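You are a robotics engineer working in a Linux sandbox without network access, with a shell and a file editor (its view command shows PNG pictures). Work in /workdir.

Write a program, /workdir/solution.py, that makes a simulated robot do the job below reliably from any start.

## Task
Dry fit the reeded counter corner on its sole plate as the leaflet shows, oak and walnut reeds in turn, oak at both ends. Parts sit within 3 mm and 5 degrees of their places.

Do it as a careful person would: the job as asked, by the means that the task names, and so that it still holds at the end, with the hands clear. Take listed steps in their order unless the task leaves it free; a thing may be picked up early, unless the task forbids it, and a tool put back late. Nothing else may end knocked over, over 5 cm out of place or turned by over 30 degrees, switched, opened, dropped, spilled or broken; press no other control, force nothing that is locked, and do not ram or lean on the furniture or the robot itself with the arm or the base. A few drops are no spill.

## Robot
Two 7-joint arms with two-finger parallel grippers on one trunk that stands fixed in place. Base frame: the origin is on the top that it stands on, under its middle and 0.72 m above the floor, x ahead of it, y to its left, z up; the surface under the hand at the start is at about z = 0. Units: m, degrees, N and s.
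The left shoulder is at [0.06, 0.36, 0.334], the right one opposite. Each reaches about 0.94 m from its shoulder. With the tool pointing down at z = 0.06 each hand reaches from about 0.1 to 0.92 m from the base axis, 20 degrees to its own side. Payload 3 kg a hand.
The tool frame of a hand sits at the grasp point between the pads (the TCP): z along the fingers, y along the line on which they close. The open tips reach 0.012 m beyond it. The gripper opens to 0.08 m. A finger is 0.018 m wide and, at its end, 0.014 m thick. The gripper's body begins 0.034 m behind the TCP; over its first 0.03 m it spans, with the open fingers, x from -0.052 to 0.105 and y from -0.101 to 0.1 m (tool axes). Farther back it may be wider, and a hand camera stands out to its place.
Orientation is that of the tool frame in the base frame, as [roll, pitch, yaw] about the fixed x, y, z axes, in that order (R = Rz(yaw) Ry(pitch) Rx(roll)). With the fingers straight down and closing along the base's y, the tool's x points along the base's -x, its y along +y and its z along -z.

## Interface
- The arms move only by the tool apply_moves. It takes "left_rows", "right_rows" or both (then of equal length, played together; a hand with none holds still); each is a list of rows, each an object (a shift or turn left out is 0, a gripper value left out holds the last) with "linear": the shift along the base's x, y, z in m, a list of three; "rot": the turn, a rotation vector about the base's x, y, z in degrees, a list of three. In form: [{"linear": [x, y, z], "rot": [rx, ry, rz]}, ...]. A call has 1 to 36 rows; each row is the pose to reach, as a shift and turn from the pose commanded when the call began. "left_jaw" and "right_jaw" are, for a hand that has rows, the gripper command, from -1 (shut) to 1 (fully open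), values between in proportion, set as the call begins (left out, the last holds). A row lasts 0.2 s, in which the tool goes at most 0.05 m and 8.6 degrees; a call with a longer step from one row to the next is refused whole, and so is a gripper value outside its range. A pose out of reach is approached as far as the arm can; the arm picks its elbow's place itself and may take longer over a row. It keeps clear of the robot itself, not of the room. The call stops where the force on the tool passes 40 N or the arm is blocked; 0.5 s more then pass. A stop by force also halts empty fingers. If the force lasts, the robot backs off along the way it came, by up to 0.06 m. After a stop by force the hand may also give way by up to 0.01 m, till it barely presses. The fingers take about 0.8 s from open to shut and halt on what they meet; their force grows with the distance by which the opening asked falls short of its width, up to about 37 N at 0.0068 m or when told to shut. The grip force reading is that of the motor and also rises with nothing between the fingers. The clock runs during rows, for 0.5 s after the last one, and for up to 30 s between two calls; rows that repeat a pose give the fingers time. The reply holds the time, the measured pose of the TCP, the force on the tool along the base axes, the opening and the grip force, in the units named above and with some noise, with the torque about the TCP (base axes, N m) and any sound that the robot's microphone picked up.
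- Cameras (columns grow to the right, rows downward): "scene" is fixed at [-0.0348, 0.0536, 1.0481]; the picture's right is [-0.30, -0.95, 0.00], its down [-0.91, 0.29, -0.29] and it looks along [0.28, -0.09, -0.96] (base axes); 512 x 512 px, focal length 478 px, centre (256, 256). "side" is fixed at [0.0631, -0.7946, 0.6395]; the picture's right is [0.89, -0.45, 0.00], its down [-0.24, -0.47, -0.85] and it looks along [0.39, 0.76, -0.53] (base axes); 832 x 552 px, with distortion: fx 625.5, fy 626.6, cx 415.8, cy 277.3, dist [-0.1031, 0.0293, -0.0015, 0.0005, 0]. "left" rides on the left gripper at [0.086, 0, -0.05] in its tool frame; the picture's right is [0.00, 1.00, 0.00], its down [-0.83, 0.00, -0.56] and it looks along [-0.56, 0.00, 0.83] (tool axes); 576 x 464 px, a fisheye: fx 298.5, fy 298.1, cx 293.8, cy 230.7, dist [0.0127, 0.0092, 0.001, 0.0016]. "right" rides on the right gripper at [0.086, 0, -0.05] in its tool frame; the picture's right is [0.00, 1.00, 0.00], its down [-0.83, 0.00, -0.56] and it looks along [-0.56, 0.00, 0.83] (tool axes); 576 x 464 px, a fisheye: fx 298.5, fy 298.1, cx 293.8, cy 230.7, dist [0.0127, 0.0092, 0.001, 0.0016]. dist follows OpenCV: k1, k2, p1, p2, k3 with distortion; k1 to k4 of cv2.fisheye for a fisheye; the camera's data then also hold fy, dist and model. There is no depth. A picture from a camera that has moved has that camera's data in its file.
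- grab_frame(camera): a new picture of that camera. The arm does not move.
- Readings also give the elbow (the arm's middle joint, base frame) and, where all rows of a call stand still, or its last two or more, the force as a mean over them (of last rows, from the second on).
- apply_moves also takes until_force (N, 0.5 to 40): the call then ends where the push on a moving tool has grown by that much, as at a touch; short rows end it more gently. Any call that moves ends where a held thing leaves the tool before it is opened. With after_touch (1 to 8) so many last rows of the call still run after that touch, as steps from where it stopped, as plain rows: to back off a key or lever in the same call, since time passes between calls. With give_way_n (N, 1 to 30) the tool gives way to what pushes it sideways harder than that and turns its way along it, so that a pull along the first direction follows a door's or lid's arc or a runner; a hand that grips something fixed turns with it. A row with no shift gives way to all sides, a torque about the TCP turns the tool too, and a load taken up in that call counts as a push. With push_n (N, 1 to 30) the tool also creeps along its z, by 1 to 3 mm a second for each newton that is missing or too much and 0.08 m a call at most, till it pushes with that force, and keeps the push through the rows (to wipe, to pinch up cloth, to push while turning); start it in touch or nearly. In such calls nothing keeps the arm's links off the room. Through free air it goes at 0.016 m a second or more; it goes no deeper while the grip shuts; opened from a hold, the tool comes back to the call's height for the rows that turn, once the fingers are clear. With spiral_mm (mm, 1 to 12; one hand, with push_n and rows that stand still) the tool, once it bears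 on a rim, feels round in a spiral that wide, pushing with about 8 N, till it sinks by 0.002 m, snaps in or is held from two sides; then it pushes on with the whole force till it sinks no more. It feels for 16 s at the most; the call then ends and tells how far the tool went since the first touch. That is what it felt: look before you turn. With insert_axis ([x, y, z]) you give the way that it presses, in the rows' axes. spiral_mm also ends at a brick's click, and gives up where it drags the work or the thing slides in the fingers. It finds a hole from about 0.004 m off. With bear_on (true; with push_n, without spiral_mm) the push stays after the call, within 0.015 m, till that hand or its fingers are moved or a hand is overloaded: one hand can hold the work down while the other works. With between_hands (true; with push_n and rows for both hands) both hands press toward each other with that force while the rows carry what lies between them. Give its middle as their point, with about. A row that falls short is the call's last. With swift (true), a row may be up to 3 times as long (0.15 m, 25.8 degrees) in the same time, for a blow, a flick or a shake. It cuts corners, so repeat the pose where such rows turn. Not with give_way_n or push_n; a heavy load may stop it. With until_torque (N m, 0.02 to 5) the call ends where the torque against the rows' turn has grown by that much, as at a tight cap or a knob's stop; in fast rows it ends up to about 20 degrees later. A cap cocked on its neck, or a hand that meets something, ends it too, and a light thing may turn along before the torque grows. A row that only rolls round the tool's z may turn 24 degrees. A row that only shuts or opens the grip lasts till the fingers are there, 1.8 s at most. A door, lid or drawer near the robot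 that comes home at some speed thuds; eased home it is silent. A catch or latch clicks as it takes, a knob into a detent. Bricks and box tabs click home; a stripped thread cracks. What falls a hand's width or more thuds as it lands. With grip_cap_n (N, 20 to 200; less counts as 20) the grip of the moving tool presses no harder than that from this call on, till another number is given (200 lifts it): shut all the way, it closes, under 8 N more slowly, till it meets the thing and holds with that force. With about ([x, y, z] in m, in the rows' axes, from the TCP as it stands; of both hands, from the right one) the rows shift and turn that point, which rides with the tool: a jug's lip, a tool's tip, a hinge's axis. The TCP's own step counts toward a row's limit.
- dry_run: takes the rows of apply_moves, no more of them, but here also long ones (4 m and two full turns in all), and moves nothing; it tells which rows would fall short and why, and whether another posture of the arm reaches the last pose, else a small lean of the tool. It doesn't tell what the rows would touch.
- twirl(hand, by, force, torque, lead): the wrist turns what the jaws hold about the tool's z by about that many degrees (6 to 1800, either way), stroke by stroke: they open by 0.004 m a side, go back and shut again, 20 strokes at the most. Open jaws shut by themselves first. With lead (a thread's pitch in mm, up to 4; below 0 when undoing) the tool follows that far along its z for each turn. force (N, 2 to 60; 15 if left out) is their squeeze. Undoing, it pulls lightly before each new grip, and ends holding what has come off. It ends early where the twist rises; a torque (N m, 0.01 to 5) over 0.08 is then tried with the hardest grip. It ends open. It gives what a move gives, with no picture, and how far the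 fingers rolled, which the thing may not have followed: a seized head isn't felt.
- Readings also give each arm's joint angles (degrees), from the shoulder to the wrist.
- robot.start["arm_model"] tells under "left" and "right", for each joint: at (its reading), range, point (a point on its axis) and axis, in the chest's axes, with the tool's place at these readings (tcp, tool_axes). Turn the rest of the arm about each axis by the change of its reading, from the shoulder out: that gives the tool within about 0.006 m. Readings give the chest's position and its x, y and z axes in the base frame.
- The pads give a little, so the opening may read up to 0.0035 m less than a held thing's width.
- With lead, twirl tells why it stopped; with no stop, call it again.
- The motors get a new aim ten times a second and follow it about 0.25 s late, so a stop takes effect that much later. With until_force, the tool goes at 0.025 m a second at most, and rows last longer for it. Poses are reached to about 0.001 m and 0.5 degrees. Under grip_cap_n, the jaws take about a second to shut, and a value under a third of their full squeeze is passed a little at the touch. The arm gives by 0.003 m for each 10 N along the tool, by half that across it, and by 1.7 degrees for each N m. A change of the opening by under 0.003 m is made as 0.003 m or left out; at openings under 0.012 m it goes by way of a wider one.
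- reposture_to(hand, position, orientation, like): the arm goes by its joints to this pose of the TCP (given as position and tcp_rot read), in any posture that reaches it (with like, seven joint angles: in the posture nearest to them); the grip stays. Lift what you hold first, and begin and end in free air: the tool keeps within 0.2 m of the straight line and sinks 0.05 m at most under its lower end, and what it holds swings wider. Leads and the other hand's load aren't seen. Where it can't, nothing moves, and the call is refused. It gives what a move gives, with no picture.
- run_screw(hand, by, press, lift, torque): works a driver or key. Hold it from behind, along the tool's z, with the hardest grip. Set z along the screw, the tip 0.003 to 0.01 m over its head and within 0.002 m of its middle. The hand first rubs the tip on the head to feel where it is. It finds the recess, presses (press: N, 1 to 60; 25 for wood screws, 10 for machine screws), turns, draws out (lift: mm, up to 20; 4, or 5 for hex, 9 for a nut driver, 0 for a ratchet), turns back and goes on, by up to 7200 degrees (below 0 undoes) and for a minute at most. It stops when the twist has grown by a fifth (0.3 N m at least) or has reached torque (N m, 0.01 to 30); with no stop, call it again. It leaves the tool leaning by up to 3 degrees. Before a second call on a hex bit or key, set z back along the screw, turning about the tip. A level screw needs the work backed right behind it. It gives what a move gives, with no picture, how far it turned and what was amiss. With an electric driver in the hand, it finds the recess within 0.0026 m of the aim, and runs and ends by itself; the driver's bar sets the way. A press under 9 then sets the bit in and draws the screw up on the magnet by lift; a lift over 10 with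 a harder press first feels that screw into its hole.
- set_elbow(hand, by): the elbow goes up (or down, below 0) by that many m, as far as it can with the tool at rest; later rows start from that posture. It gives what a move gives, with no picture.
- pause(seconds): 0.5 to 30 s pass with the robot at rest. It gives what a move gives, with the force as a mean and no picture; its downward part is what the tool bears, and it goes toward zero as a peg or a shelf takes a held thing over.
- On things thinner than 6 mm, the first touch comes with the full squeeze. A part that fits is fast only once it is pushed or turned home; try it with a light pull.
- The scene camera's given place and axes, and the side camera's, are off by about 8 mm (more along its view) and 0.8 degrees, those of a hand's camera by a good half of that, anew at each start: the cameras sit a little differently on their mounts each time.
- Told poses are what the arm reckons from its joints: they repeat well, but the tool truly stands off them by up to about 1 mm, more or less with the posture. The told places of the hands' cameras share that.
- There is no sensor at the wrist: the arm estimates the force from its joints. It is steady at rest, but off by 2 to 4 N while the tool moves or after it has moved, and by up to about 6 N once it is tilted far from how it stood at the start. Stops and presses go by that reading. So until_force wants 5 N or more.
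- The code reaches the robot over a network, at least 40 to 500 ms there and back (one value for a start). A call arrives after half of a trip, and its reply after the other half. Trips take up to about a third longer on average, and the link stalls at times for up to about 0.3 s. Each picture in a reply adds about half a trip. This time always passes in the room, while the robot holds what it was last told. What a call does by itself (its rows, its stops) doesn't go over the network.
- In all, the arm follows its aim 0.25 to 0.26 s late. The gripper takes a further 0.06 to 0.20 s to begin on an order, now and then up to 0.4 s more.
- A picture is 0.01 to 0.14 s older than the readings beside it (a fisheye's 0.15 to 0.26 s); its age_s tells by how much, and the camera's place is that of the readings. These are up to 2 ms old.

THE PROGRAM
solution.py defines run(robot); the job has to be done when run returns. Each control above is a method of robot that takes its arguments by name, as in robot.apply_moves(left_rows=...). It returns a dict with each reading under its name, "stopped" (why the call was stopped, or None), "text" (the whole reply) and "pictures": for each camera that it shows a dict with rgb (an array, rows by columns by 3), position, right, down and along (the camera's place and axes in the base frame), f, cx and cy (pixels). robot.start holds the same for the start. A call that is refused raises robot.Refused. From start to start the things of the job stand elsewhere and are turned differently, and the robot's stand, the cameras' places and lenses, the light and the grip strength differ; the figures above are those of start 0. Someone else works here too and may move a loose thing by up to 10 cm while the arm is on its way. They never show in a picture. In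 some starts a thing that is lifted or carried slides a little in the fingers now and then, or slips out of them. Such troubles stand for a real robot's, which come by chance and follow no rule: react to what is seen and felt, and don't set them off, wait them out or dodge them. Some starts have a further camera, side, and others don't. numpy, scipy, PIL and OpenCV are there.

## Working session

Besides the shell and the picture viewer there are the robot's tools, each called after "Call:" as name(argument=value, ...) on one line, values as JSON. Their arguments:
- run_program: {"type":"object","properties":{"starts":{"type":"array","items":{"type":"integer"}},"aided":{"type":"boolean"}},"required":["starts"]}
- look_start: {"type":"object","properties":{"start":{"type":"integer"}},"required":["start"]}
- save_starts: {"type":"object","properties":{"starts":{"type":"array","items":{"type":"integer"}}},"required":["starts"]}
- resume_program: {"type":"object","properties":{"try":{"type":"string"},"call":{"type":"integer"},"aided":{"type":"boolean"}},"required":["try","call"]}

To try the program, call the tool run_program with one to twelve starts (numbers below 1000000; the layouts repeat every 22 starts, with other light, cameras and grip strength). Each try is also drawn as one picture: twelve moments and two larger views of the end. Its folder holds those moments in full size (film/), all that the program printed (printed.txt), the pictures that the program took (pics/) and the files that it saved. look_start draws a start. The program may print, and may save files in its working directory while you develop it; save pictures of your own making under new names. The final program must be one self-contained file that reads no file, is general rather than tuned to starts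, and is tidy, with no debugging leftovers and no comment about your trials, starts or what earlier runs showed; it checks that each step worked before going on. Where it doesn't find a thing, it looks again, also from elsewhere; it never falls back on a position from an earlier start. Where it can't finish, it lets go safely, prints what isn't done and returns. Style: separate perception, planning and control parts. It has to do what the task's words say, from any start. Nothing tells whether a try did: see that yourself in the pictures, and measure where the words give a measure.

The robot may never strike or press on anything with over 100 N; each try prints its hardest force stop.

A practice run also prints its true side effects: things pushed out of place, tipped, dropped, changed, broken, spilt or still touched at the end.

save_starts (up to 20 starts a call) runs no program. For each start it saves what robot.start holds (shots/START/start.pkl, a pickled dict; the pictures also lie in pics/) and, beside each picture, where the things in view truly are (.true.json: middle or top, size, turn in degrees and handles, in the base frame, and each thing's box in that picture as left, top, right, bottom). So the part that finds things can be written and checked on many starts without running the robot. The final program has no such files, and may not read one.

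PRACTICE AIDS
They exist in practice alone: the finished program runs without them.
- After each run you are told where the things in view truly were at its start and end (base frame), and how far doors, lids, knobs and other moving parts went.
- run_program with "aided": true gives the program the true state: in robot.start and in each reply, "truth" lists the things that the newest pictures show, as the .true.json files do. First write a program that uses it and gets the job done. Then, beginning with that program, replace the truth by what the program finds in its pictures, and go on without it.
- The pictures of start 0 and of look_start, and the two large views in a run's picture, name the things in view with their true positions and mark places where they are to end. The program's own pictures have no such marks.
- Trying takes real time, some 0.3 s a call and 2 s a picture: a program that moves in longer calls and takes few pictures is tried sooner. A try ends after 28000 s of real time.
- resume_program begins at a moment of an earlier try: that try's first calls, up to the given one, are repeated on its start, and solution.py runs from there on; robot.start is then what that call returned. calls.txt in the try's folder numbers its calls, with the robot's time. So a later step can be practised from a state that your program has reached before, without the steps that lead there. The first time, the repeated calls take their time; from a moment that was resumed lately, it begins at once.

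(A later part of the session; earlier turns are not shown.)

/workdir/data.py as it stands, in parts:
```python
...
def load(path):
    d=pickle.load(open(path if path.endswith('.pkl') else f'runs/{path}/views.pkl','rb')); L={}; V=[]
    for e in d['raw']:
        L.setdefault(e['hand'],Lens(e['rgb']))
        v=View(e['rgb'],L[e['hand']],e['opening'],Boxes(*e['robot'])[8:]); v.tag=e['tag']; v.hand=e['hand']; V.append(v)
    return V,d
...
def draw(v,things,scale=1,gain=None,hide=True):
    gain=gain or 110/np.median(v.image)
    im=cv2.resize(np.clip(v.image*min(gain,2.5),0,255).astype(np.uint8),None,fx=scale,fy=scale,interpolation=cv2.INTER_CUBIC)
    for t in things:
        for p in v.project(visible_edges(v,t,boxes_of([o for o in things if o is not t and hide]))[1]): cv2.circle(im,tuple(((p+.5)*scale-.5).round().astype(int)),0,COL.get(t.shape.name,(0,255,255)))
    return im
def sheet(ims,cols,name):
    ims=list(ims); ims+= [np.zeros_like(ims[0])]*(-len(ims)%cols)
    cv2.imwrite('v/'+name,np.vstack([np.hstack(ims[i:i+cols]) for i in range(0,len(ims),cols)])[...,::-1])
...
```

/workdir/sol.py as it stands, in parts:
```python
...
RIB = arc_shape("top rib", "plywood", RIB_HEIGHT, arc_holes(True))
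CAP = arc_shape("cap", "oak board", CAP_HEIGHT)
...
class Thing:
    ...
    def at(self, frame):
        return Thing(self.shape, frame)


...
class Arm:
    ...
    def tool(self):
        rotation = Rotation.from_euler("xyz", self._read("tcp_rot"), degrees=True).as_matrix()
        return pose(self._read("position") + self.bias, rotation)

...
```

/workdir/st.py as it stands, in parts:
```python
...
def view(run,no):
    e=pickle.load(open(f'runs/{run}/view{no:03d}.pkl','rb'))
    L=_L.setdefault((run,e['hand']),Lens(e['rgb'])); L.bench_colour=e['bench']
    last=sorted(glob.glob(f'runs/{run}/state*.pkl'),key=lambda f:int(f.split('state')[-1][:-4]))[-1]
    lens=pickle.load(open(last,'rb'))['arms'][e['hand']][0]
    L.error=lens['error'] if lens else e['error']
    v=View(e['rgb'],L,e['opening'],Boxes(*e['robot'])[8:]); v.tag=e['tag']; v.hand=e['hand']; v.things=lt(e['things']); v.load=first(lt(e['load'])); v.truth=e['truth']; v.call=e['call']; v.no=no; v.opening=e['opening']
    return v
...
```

```bash
cd /workdir && sed -n '186,215p' runs/013_start1/log.txt | cut -c1-130; grep -n "PLAN" runs/013_start12/log.txt | tail -32 | cut -c1-150 | head -24
```

```text
[567 2242s]   seat v110 True
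[567 2242s] PLAN 1s right cap [186.86 -38.95  11.  ] -> slot17 cost 1.9/0.4/0.0 lean 0 open 66
[570 2248s]    _spot cap v111 [ 1.09  1.03 -0.    0.   -0.    0.06] sup 0.99 n 190
[573 2254s]    _spot cap v112 [-0.53  1.49  0.    0.    0.   -0.41] sup 0.91 n 361
[575 2257s]    move right F [ 0.3  0.5 -0.8] w 66.1 z 15.1 stop: None 
[582 2279s]   load v113 [ 0.25  0.46  0.86 -0.4   0.18  0.04] sup 0.81 n 102
[582 2279s]   guide [0.12 1.31 0.2  0.06 0.02 0.09]
[584 2289s]    move right F [-1.3  0.7 -1. ] w 58.3 z 141.4 stop: stopped in row 7 (right hand): the force on the tool changed by 
[589 2301s]   load v114 [-0.02  0.01 -0.05 -0.17  0.11 -0.  ] sup 0.82 n 102
[589 2302s]   guide [0.27 1.24 0.21 0.04 0.03 0.09]
[591 2315s]    move right F [-0.3 -0.7 -1.3] w 58.3 z 136.3 stop: stopped in row 9 (right hand): the force on the tool changed by 
[596 2330s]   load v115 [-0.68 -0.05 -0.17  0.82  4.5   0.18] sup 0.80 n 127
[596 2330s]   guide [0.08 0.54 0.15 0.09 0.05 0.15]
[598 2345s]    move right F [-1.1 -0.7 -0.5] w 58.3 z 142.9 stop: stopped in row 8 (right hand): the force on the tool changed by 
[599 2348s] MISHAP the cap does not go in [0.23 0.2  0.12]
[604 2369s]   load v116 [ 1.09  0.15  0.03  0.22  0.38 -0.52] sup 0.65 n 131
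[604 2369s]   guide [0.13 0.11 0.19 0.05 0.05 0.2 ]
[606 2392s]    move right F [ 0.3  0.9 -1.8] w 58.3 z 137.8 stop: stopped in row 8 (right hand): the force on the tool changed by 
[611 2409s]   load v117 [ 1.16  0.15  0.11  0.07 -1.32 -0.4 ] sup 0.62 n 123
[611 2409s]   guide [ 0.02 -0.27  0.22  0.05  0.03  0.29]
[613 2426s]    move right F [ 0.6 -0.7  0.3] w 58.3 z 127.6 stop: None 
[617 2433s]   seat v118 True
[619 2438s] END open 0 rss 267
211:[643 3466s] PLAN 47s left cap [ 368.2 -295.8   37. ] -> [ 367.81 -296.01   37.  ] cost 0.0/0.0/0.0 lean 0 open 78
218:[662 3597s] PLAN 48s left cap [ 367.97 -295.49   37.  ] -> [ 367.81 -296.01   37.  ] cost 0.0/0.0/0.0 lean 0 open 78
225:[681 3742s] PLAN 60s left cap [ 367.8  -295.05   37.  ] -> [ 367.81 -296.01   37.  ] cost 0.0/0.0/0.0 lean 0 open 78
232:[700 3867s] PLAN 43s left cap [ 368.19 -295.2    37.  ] -> [ 367.81 -296.01   37.  ] cost 0.0/0.0/0.0 lean 0 open 78
239:[719 4012s] PLAN 60s left cap [ 367.69 -294.92   37.  ] -> [ 367.81 -296.01   37.  ] cost 0.0/0.0/0.0 lean 0 open 78
246:[738 4129s] PLAN 26s left cap [ 368.02 -295.41   37.  ] -> [ 367.81 -296.01   37.  ] cost 0.0/0.0/0.0 lean 0 open 78
253:[757 4225s] PLAN 20s left cap [ 367.79 -295.66   37.  ] -> [ 367.81 -296.01   37.  ] cost 0.0/0.0/0.0 lean 0 open 78
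260:[776 4334s] PLAN 25s left cap [ 367.97 -295.45   37.  ] -> [ 367.81 -296.01   37.  ] cost 0.0/0.0/0.0 lean 0 open 78
267:[795 4443s] PLAN 24s left cap [ 367.56 -295.31   37.  ] -> [ 367.81 -296.01   37.  ] cost 0.0/0.0/0.0 lean 0 open 78
274:[814 4548s] PLAN 20s left cap [ 367.91 -295.66   37.  ] -> [ 367.81 -296.01   37.  ] cost 0.0/0.0/0.0 lean 0 open 78
281:[833 4656s] PLAN 31s left cap [ 367.15 -295.33   37.  ] -> [ 367.81 -296.01   37.  ] cost 0.0/0.0/0.0 lean 0 open 78
288:[852 4776s] PLAN 30s left cap [ 368.1  -296.06   37.  ] -> [ 367.81 -296.01   37.  ] cost 0.0/0.0/0.0 lean 0 open 78
295:[871 4873s] PLAN 19s left cap [ 368.43 -296.18   37.  ] -> [ 367.81 -296.01   37.  ] cost 0.0/0.0/0.0 lean 0 open 78
302:[890 4961s] PLAN 25s left cap [ 367.91 -295.07   37.  ] -> [ 367.81 -296.01   37.  ] cost 0.0/0.0/0.0 lean 0 open 78
309:[909 5054s] PLAN 26s left cap [ 367.45 -295.8    37.  ] -> [ 367.81 -296.01   37.  ] cost 0.0/0.0/0.0 lean 0 open 78
316:[928 5146s] PLAN 19s left cap [ 368.59 -295.69   37.  ] -> [ 367.81 -296.01   37.  ] cost 0.0/0.0/0.0 lean 0 open 78
323:[947 5245s] PLAN 27s left cap [ 367.76 -295.08   37.  ] -> [ 367.81 -296.01   37.  ] cost 0.0/0.0/0.0 lean 0 open 78
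330:[966 5337s] PLAN 23s left cap [ 368.49 -296.4    37.  ] -> [ 367.81 -296.01   37.  ] cost 0.0/0.0/0.0 lean 0 open 78
337:[985 5404s] PLAN 16s left cap [ 368.29 -295.89   37.  ] -> [ 367.81 -296.01   37.  ] cost 0.0/0.0/0.0 lean 0 open 78
344:[1004 5476s] PLAN 22s left cap [ 367.6  -295.82   37.  ] -> [ 367.81 -296.01   37.  ] cost 0.0/0.0/0.0 lean 0 open 78
351:[1023 5567s] PLAN 26s left cap [ 367.95 -295.01   37.  ] -> [ 367.81 -296.01   37.  ] cost 0.0/0.0/0.0 lean 0 open 78
358:[1042 5656s] PLAN 20s left cap [ 368.11 -295.83   37.  ] -> [ 367.81 -296.01   37.  ] cost 0.0/0.0/0.0 lean 0 open 78
365:[1061 5756s] PLAN 29s left cap [ 367.76 -295.88   37.  ] -> [ 367.81 -296.01   37.  ] cost 0.0/0.0/0.0 lean 0 open 78
372:[1080 5851s] PLAN 27s left cap [ 367.17 -296.08   37.  ] -> [ 367.81 -296.01   37.  ] cost 0.0/0.0/0.0 lean 0 open 78
```

```bash
cd /workdir && for s in 0 1 5 11 19 20; do echo == $s; grep -v "is_there\|seat\|PLAN.*reed" runs/013_start$s/log.txt | awk '/PLAN.*dowel.*slot/{p=1} p' | grep "PLAN\|guide\|spot cap" | cut -d' ' -f3- | cut -c1-72 | awk '/PLAN/{h=$3" "$4} /guide/{print h,$0} /spot/{print}' | head -9; grep -A7 "PLAN.*slot17" runs/013_start$s/log.txt | grep "load\|move" | cut -d' ' -f3- | cut -c1-70 | tail -2; done
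```

```text
== 0
left dowel   guide [-0.48 -0.56  0.23 -0.08  0.12  0.01]
left dowel   guide [-0.68 -0.43  0.18 -0.13  0.11  0.18]
left dowel   guide [-0.6  -0.53  0.42 -0.11  0.12  0.15]
left dowel   guide [-0.38 -0.58  0.43 -0.06  0.1   0.04]
left dowel   guide [-0.23 -0.68  0.04 -0.14  0.07  0.15]
right dowel   guide [ 0.47 -0.45  0.2   0.07  0.04 -0.01]
   _spot cap v93 [-1.4  -0.15  0.   -0.   -0.   -0.13] sup 0.95 n 196
   _spot cap v94 [ 0.51  0.27  0.    0.   -0.    0.09] sup 0.91 n 383
left cap   guide [ 0.21 -0.62  0.41 -0.09  0.04  0.09]
  load v95 [-0.18  0.15  0.64 -0.33 -0.18  0.1 ] sup 0.87 n 93
   move left F [ 1.6  0.7 -0.3] w 58.3 z 127.2 stop: None 
== 1
right dowel   guide [ 0.86 -0.29  0.14  0.14  0.09 -0.2 ]
right dowel   guide [ 0.92  0.83  0.04  0.06  0.06 -0.17]
right dowel   guide [ 1.11  0.98 -0.11  0.05  0.08 -0.13]
right dowel   guide [ 0.56  0.38  0.39  0.11  0.01 -0.18]
   _spot cap v111 [ 1.09  1.03 -0.    0.   -0.    0.06] sup 0.99 n 190
   _spot cap v112 [-0.53  1.49  0.    0.    0.   -0.41] sup 0.91 n 361
right cap   guide [0.12 1.31 0.2  0.06 0.02 0.09]
right cap   guide [0.27 1.24 0.21 0.04 0.03 0.09]
right cap   guide [0.08 0.54 0.15 0.09 0.05 0.15]
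   move right F [-1.3  0.7 -1. ] w 58.3 z 141.4 stop: stopped in row 7
  load v114 [-0.02  0.01 -0.05 -0.17  0.11 -0.  ] sup 0.82 n 102
== 5
left dowel   guide [-0.59  0.2   0.34  0.04  0.01 -0.23]
right dowel   guide [ 0.38  0.55  0.19  0.16  0.   -0.26]
right dowel   guide [ 0.46  0.58  0.44  0.19 -0.06 -0.2 ]
   _spot cap v113 [-1.77  0.1   0.   -0.    0.    0.11] sup 0.96 n 197
   _spot cap v114 [-0.08 -0.08 -0.    0.   -0.   -0.25] sup 0.94 n 380
left cap   guide [-0.09  0.14  0.56 -0.07  0.04 -0.22]
  load v115 [ 0.71  0.3   0.   -0.32 -0.11 -0.05] sup 0.84 n 103
   move left F [-1.  -0.7  0.6] w 58.1 z 127.4 stop: None 
== 11
left dowel   guide [-0.02  0.83  0.2  -0.09  0.1  -0.12]
left dowel   guide [-0.04  0.79  0.2  -0.07 -0.01 -0.01]
left dowel   guide [ 0.18  0.67  0.25 -0.09  0.   -0.  ]
right dowel   guide [-0.18  0.3   0.31  0.17  0.02  0.21]
   _spot cap v95 [-0.4   0.66  0.    0.   -0.    0.08] sup 0.99 n 196
   _spot cap v96 [ 0.07 -0.03 -0.   -0.    0.   -0.18] sup 0.98 n 373
left cap   guide [-0.18  0.75  0.17 -0.08  0.01  0.08]
  load v97 [-0.78  0.1   0.97 -0.4  -0.26 -0.03] sup 0.89 n 100
   move left F [ 0.6 -1.1  1.6] w 58.3 z 128.2 stop: None 
== 19
left dowel   guide [-0.96  0.24  0.07  0.1   0.01  0.08]
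left dowel   guide [-0.73  0.43 -0.16 -0.03  0.02  0.23]
left dowel   guide [-0.25  1.04 -0.02 -0.08  0.04  0.14]
   _spot cap v138 [-0.19  0.21  0.    0.    0.   -0.  ] sup 0.99 n 164
   _spot cap v139 [-0.25 -0.05 -0.    0.   -0.    0.15] sup 0.97 n 330
right cap   guide [ 0.34  0.06  0.11  0.11 -0.03  0.23]
right cap   guide [ 0.15  0.42  0.1   0.1  -0.03  0.23]
   move right F [-0.6  0.8 -5.1] w 58.2 z 145.3 stop: stopped in row 7
  load v141 [ 0.23 -0.05 -0.25  0.06  3.83  0.09] sup 0.94 n 99
== 20
left dowel   guide [ 0.58  0.72 -0.03  0.08  0.02 -0.05]
right dowel   guide [-0.28  0.49 -0.55  0.17  0.08 -0.07]
right dowel   guide [ 1.2  -0.71 -0.44 -0.08  0.29  0.08]
   _spot cap v136 [ 0.01 -0.03  0.    0.   -0.   -0.33] sup 0.97 n 206
   _spot cap v137 [-0.3  -0.04  0.    0.    0.    0.  ] sup 0.96 n 379
right cap   guide [ 0.44 -0.29 -0.26  0.12  0.1   0.05]
  load v138 [-0.4   0.34  1.86  0.01 -0.42  0.06] sup 0.92 n 104
   move right F [ 0.  -0.6 -0.3] w 58.2 z 130.9 stop: None 
```

```bash
cd /workdir && python3 -c "
from st import *
ims=[]
for k in (112,113):
    v=view('013_start1',k); T=[t for t in v.things if t.shape in (CAP,RIB)]+([v.load.at(v.tool@v.load.pose)] if v.load else [])
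    ims.append(draw(v,T,scale=2,hide=False)[:,150:1050])
sheet(ims,2,'a.png')"
```

```text
(no output)
```

View /workdir/v/a.png

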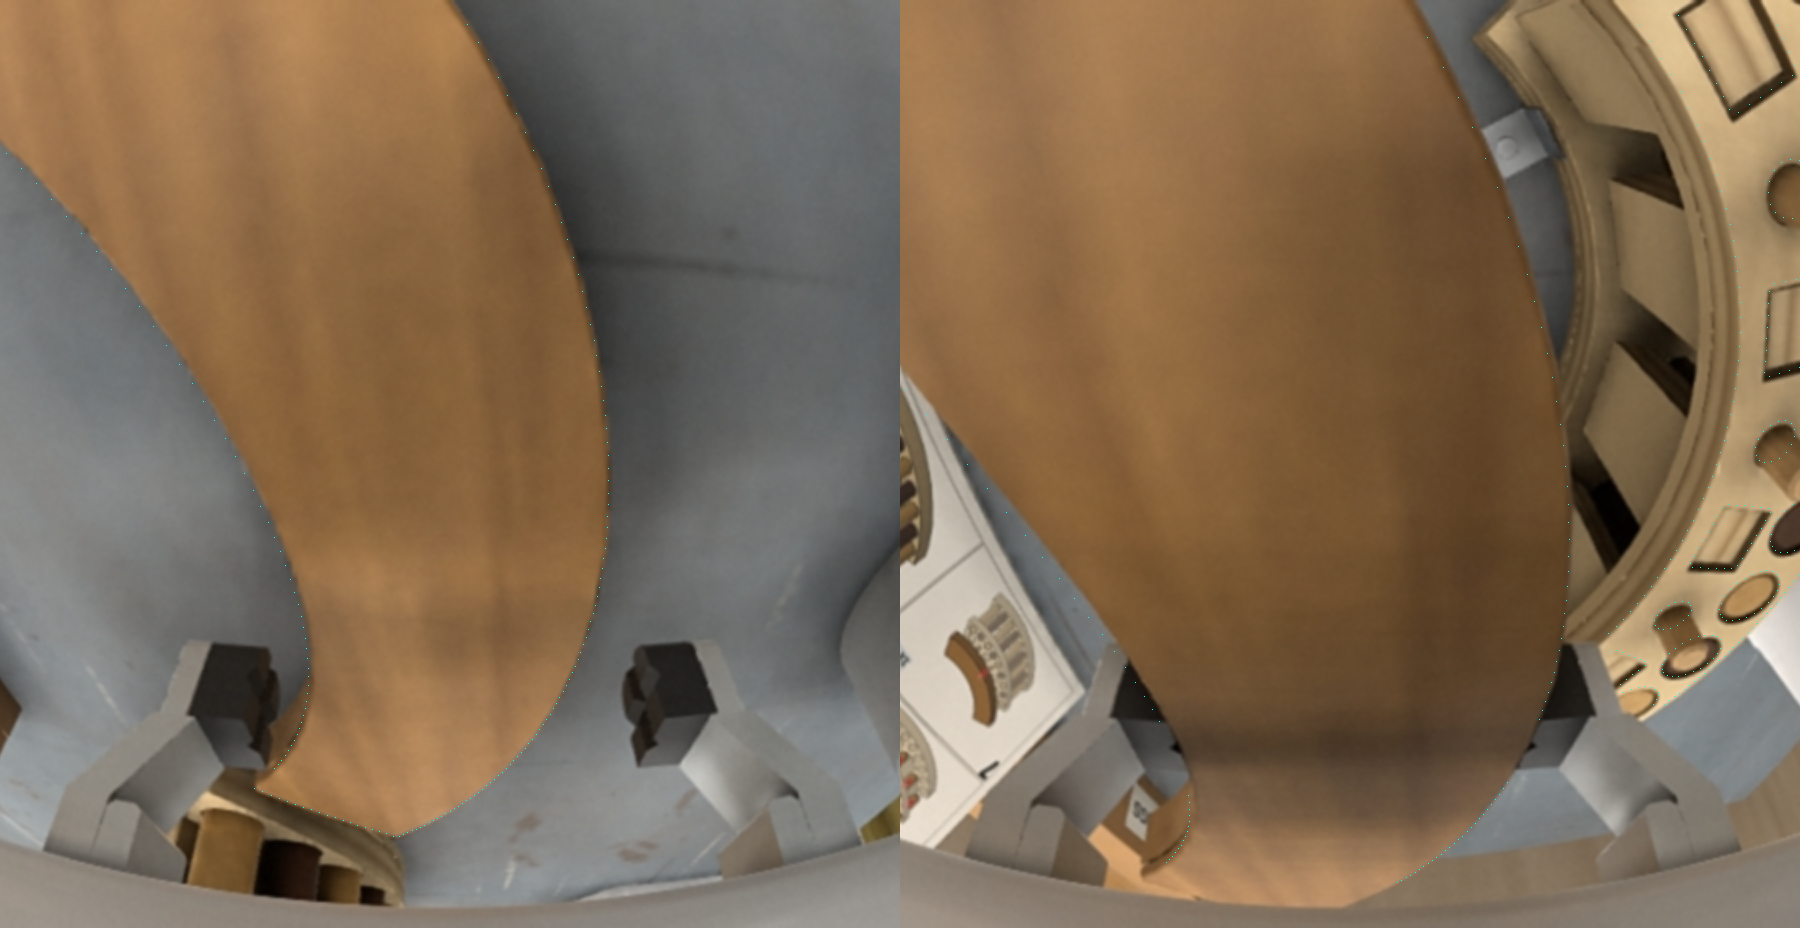

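```bash
cd /workdir
cat > solution.py <<'E'
import numpy as np, cv2
def run(robot):
    r = robot.pause(seconds=0.5); p0 = np.array(r['right_position']); print('p0', p0)
    def go(target, speed=0.02, **k):
        nonlocal r
        d = target - np.array(r['right_position']); n = max(1, int(np.ceil(np.linalg.norm(d) / speed / .2)))
        r = robot.apply_moves(right_rows=[{'linear': (d * min(1, (i + 1) / n)).tolist()} for i in range(n + 1)], **k)
    for dx, dy in [(0, y) for y in (-1, -2, -3, -4, 0, 1)] + [(1, -2), (-1, -2), (2, -2), (-2, -2)]:
        q = p0 + np.array([dx, dy, 0]) * 1e-3
        go(q); go(q - [0, 0, .012], 0.008, until_force=6)
        print(dx, dy, ((np.array(r['right_position']) - p0) * 1e3).round(1), r['right_ft_force'], r['right_moment'], bool(r['stopped']))
        go(q)
E
```

```text
(no output)
```

Call:
resume_program(try="013_start1", call=583, aided=true)

```text
start 1: the program ran to its end; ended at 1150 s after 31 calls; force stops 0; side effects: ck cap is still touched; picture: runs/015_start1/film.png
truly, at the start (base frame, m): curved top rib middle [0.137, 0.607, 0.009], turned 55.0 degrees; curved oak cap middle [0.192, -0.039, 0.011], turned -85.0 degrees; oak reed middle [0.392, 0.559, 0.059], turned -95.0 degrees; walnut reed middle [0.387, 0.505, 0.059], turned -95.0 degrees; oak reed middle [0.382, 0.451, 0.059], turned -95.0 degrees; walnut reed middle [0.445, 0.526, 0.059], turned -95.0 degrees; oak reed middle [0.44, 0.473, 0.059], turned -95.0 degrees; walnut reed middle [0.377, 0.397, 0.059], turned -95.0 degrees; oak reed middle [0.435, 0.419, 0.059], turned -95.0 degrees; walnut reed middle [0.43, 0.365, 0.059], turned -95.0 degrees; oak reed middle [0.372, 0.343, 0.059], turned -95.0 degrees; plywood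 stud middle [0.295, 0.038, 0.051], turned -134.0 degrees; plywood stud middle [0.488, 0.195, 0.051], turned -89.0 degrees; plywood stud middle [0.4, -0.253, 0.051], turned 105.0 degrees; plywood stud middle [0.538, -0.063, 0.02], turned 89.0 degrees; beech dowel middle [0.476, -0.221, 0.014], turned -1.0 degrees
truly, at the end (base frame, m): curved top rib middle [0.239, 0.2, 0.103], turned -90.0 degrees; curved oak cap middle [0.237, 0.196, 0.144], turned -89.0 degrees; oak reed middle [0.206, 0.2, 0.059], turned -7.0 degrees; walnut reed middle [0.228, 0.113, 0.059], turned -160.0 degrees; oak reed middle [0.245, 0.088, 0.059], turned 124.0 degrees; walnut reed middle [0.208, 0.17, 0.059], turned -36.0 degrees; oak reed middle [0.216, 0.259, 0.059], turned 10.0 degrees; walnut reed middle [0.228, 0.287, 0.059], turned 33.0 degrees; oak reed middle [0.216, 0.141, 0.059], turned 149.0 degrees; walnut reed middle [0.208, 0.23, 0.059], turned 12.0 degrees; oak reed middle [0.245, 0.312, 0.059], turned 8.0 degrees; plywood stud middle [0.26, 0.111, 0.059], turned -54.0 degrees; plywood stud middle [0.261, 0.289, 0.059], turned 54.0 degrees; plywood stud middle [0.235, 0.169, 0.059], turned 102.0 degrees; plywood stud middle [0.235, 0.232, 0.059], turned 78.0 degrees; beech dowel middle [0.245, 0.138, 0.114], turned 100.0 degrees
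p0 [0.2201 0.2154 0.148 ]
0 -1 [-0.3 -0.4 -5.2] [1.3, 2.5, -0.7] [-0.18, 0.03, 0.03] True
0 -2 [ 0.2 -1.7 -5.1] [0.8, 2.5, -2.7] [-0.21, 0.05, 0.1] True
0 -3 [-0.6 -2.8 -5. ] [0.9, 0.3, -2.2] [0.0, 0.04, 0.15] True
0 -4 [-0.1 -3.5 -4.8] [0.6, 0.4, -1.2] [-0.07, 0.12, 0.12] True
0 0 [ 0.2  0.5 -5.1] [-1.9, 1.3, -0.3] [-0.17, -0.25, 0.18] True
0 1 [  0.    1.2 -11.7] [0.0, 1.4, -2.6] [-0.12, 0.05, 0.2] False
1 -2 [ 1.  -1.6 -5. ] [1.9, 1.2, -3.4] [-0.08, 0.18, 0.04] True
-1 -2 [-0.9 -1.4 -5. ] [0.7, -0.4, -3.2] [0.03, 0.21, 0.02] True
2 -2 [ 2.  -1.7 -5. ] [-0.1, 0.9, -1.3] [-0.14, 0.1, 0.13] True
-2 -2 [-1.8 -1.7 -5.3] [-1.9, 1.5, -2.0] [-0.21, -0.17, 0.04] True
```

```bash
cd /workdir && cat > solution.py <<'E'
import numpy as np, cv2
def run(robot):
    r = robot.pause(seconds=0.5); p0 = np.array(r['right_position'])
    def go(target, speed=0.02, **k):
        nonlocal r
        d = target - np.array(r['right_position']); n = max(1, int(np.ceil(np.linalg.norm(d) / speed / .2)))
        r = robot.apply_moves(right_rows=[{'linear': (d * min(1, (i + 1) / n)).tolist()} for i in range(n + 1)], **k)
    for dx, dy in [(0, -1), (2, 1), (-2, 0), (0, 4)]:
        q = p0 + np.array([dx, dy, 0]) * 1e-3
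        go(q); go(q - [0, 0, .012], 0.008, until_force=6); z = r['right_position'][2]
        r = robot.apply_moves(right_rows=[{'linear': [0, 0, 0]}] * 3, push_n=12, spiral_mm=4, insert_axis=[0, 0, -1])
        t = [(t['centre'], t['tilt']) for t in robot.grab_frame(camera='right')['truth'] if 'cap' in t['name']]
        print(dx, dy, round((z - p0[2]) * 1e3, 1), ((np.array(r['right_position']) - p0) * 1e3).round(1), r['right_ft_force'], r['right_tcp_rot'], r['clock'], r['stopped'], t)
        print('   ', r['text'][:330].split('\n')[0])
        go(np.r_[r['right_position'][:2], q[2]])
E
```

```text
(no output)
```

Call:
resume_program(try="013_start1", call=583, aided=true)

```text
start 1: the program ran to its end; ended at 1159 s after 21 calls; force stops 0; side effects: ck cap is still touched; picture: runs/016_start1/film.png
truly, at the start (base frame, m): curved top rib middle [0.137, 0.607, 0.009], turned 55.0 degrees; curved oak cap middle [0.192, -0.039, 0.011], turned -85.0 degrees; oak reed middle [0.392, 0.559, 0.059], turned -95.0 degrees; walnut reed middle [0.387, 0.505, 0.059], turned -95.0 degrees; oak reed middle [0.382, 0.451, 0.059], turned -95.0 degrees; walnut reed middle [0.445, 0.526, 0.059], turned -95.0 degrees; oak reed middle [0.44, 0.473, 0.059], turned -95.0 degrees; walnut reed middle [0.377, 0.397, 0.059], turned -95.0 degrees; oak reed middle [0.435, 0.419, 0.059], turned -95.0 degrees; walnut reed middle [0.43, 0.365, 0.059], turned -95.0 degrees; oak reed middle [0.372, 0.343, 0.059], turned -95.0 degrees; plywood stud middle [0.295, 0.038, 0.051], turned -134.0 degrees; plywood stud middle [0.488, 0.195, 0.051], turned -89.0 degrees; plywood stud middle [0.4, -0.253, 0.051], turned 105.0 degrees; plywood stud middle [0.538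, -0.063, 0.02], turned 89.0 degrees; beech dowel middle [0.476, -0.221, 0.014], turned -1.0 degrees
truly, at the end (base frame, m): curved top rib middle [0.239, 0.2, 0.103], turned -90.0 degrees; curved oak cap middle [0.237, 0.2, 0.145], turned -89.0 degrees; oak reed middle [0.206, 0.2, 0.059], turned -7.0 degrees; walnut reed middle [0.208, 0.17, 0.059], turned -36.0 degrees; oak reed middle [0.216, 0.259, 0.059], turned 10.0 degrees; walnut reed middle [0.228, 0.287, 0.059], turned 33.0 degrees; oak reed middle [0.216, 0.141, 0.059], turned 149.0 degrees; walnut reed middle [0.208, 0.23, 0.059], turned 12.0 degrees; oak reed middle [0.245, 0.312, 0.059], turned 9.0 degrees; plywood stud middle [0.26, 0.111, 0.059], turned -54.0 degrees; plywood stud middle [0.26, 0.29, 0.059], turned 54.0 degrees; plywood stud middle [0.235, 0.168, 0.059], turned 102.0 degrees; plywood stud middle [0.235, 0.232, 0.059], turned 78.0 degrees; beech dowel middle [0.245, 0.138, 0.114], turned 102.0 degrees; beech dowel middle [0.232, 0.2, 0.114], turned -12.0 degrees; beech dowel middle [0.245, 0.262, 0.114], turned -11.0 degrees
0 -1 -5.1 [ -1.4   2.2 -20.8] [1.0, 0.4, -1.5] [-179.0, 0.5, -94.6] 1118.2 stopped in row 3 (right hand): it sank and bears again, or is held from two sides; the commanded pose is now the measured one [([0.238, 0.201, 0.123], 1)]
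    clock: 1118.2
2 1 -4.9 [  0.5   4.3 -12.2] [0.8, -0.4, -2.8] [-177.7, -0.6, -95.2] 1132.8 stopped in row 3 (right hand): it sank and bears again, or is held from two sides; the commanded pose is now the measured one [([0.239, 0.203, 0.134], 5)]
    clock: 1132.8
-2 0 -5.5 [ -3.    3.4 -13.9] [0.6, -0.3, -1.3] [-175.2, -2.5, -95.3] 1143.8 stopped in row 3 (right hand): it sank and bears again, or is held from two sides; the commanded pose is now the measured one [([0.236, 0.202, 0.133], 6)]
    clock: 1143.8
0 4 -5.9 [ -1.1   1.9 -20.6] [0.1, -0.3, -2.0] [-176.2, -2.2, -95.0] 1156.8 stopped in row 3 (right hand): it sank and bears again, or is held from two sides; the commanded pose is now the measured one [([0.238, 0.201, 0.125], 4)]
    clock: 1156.8
```

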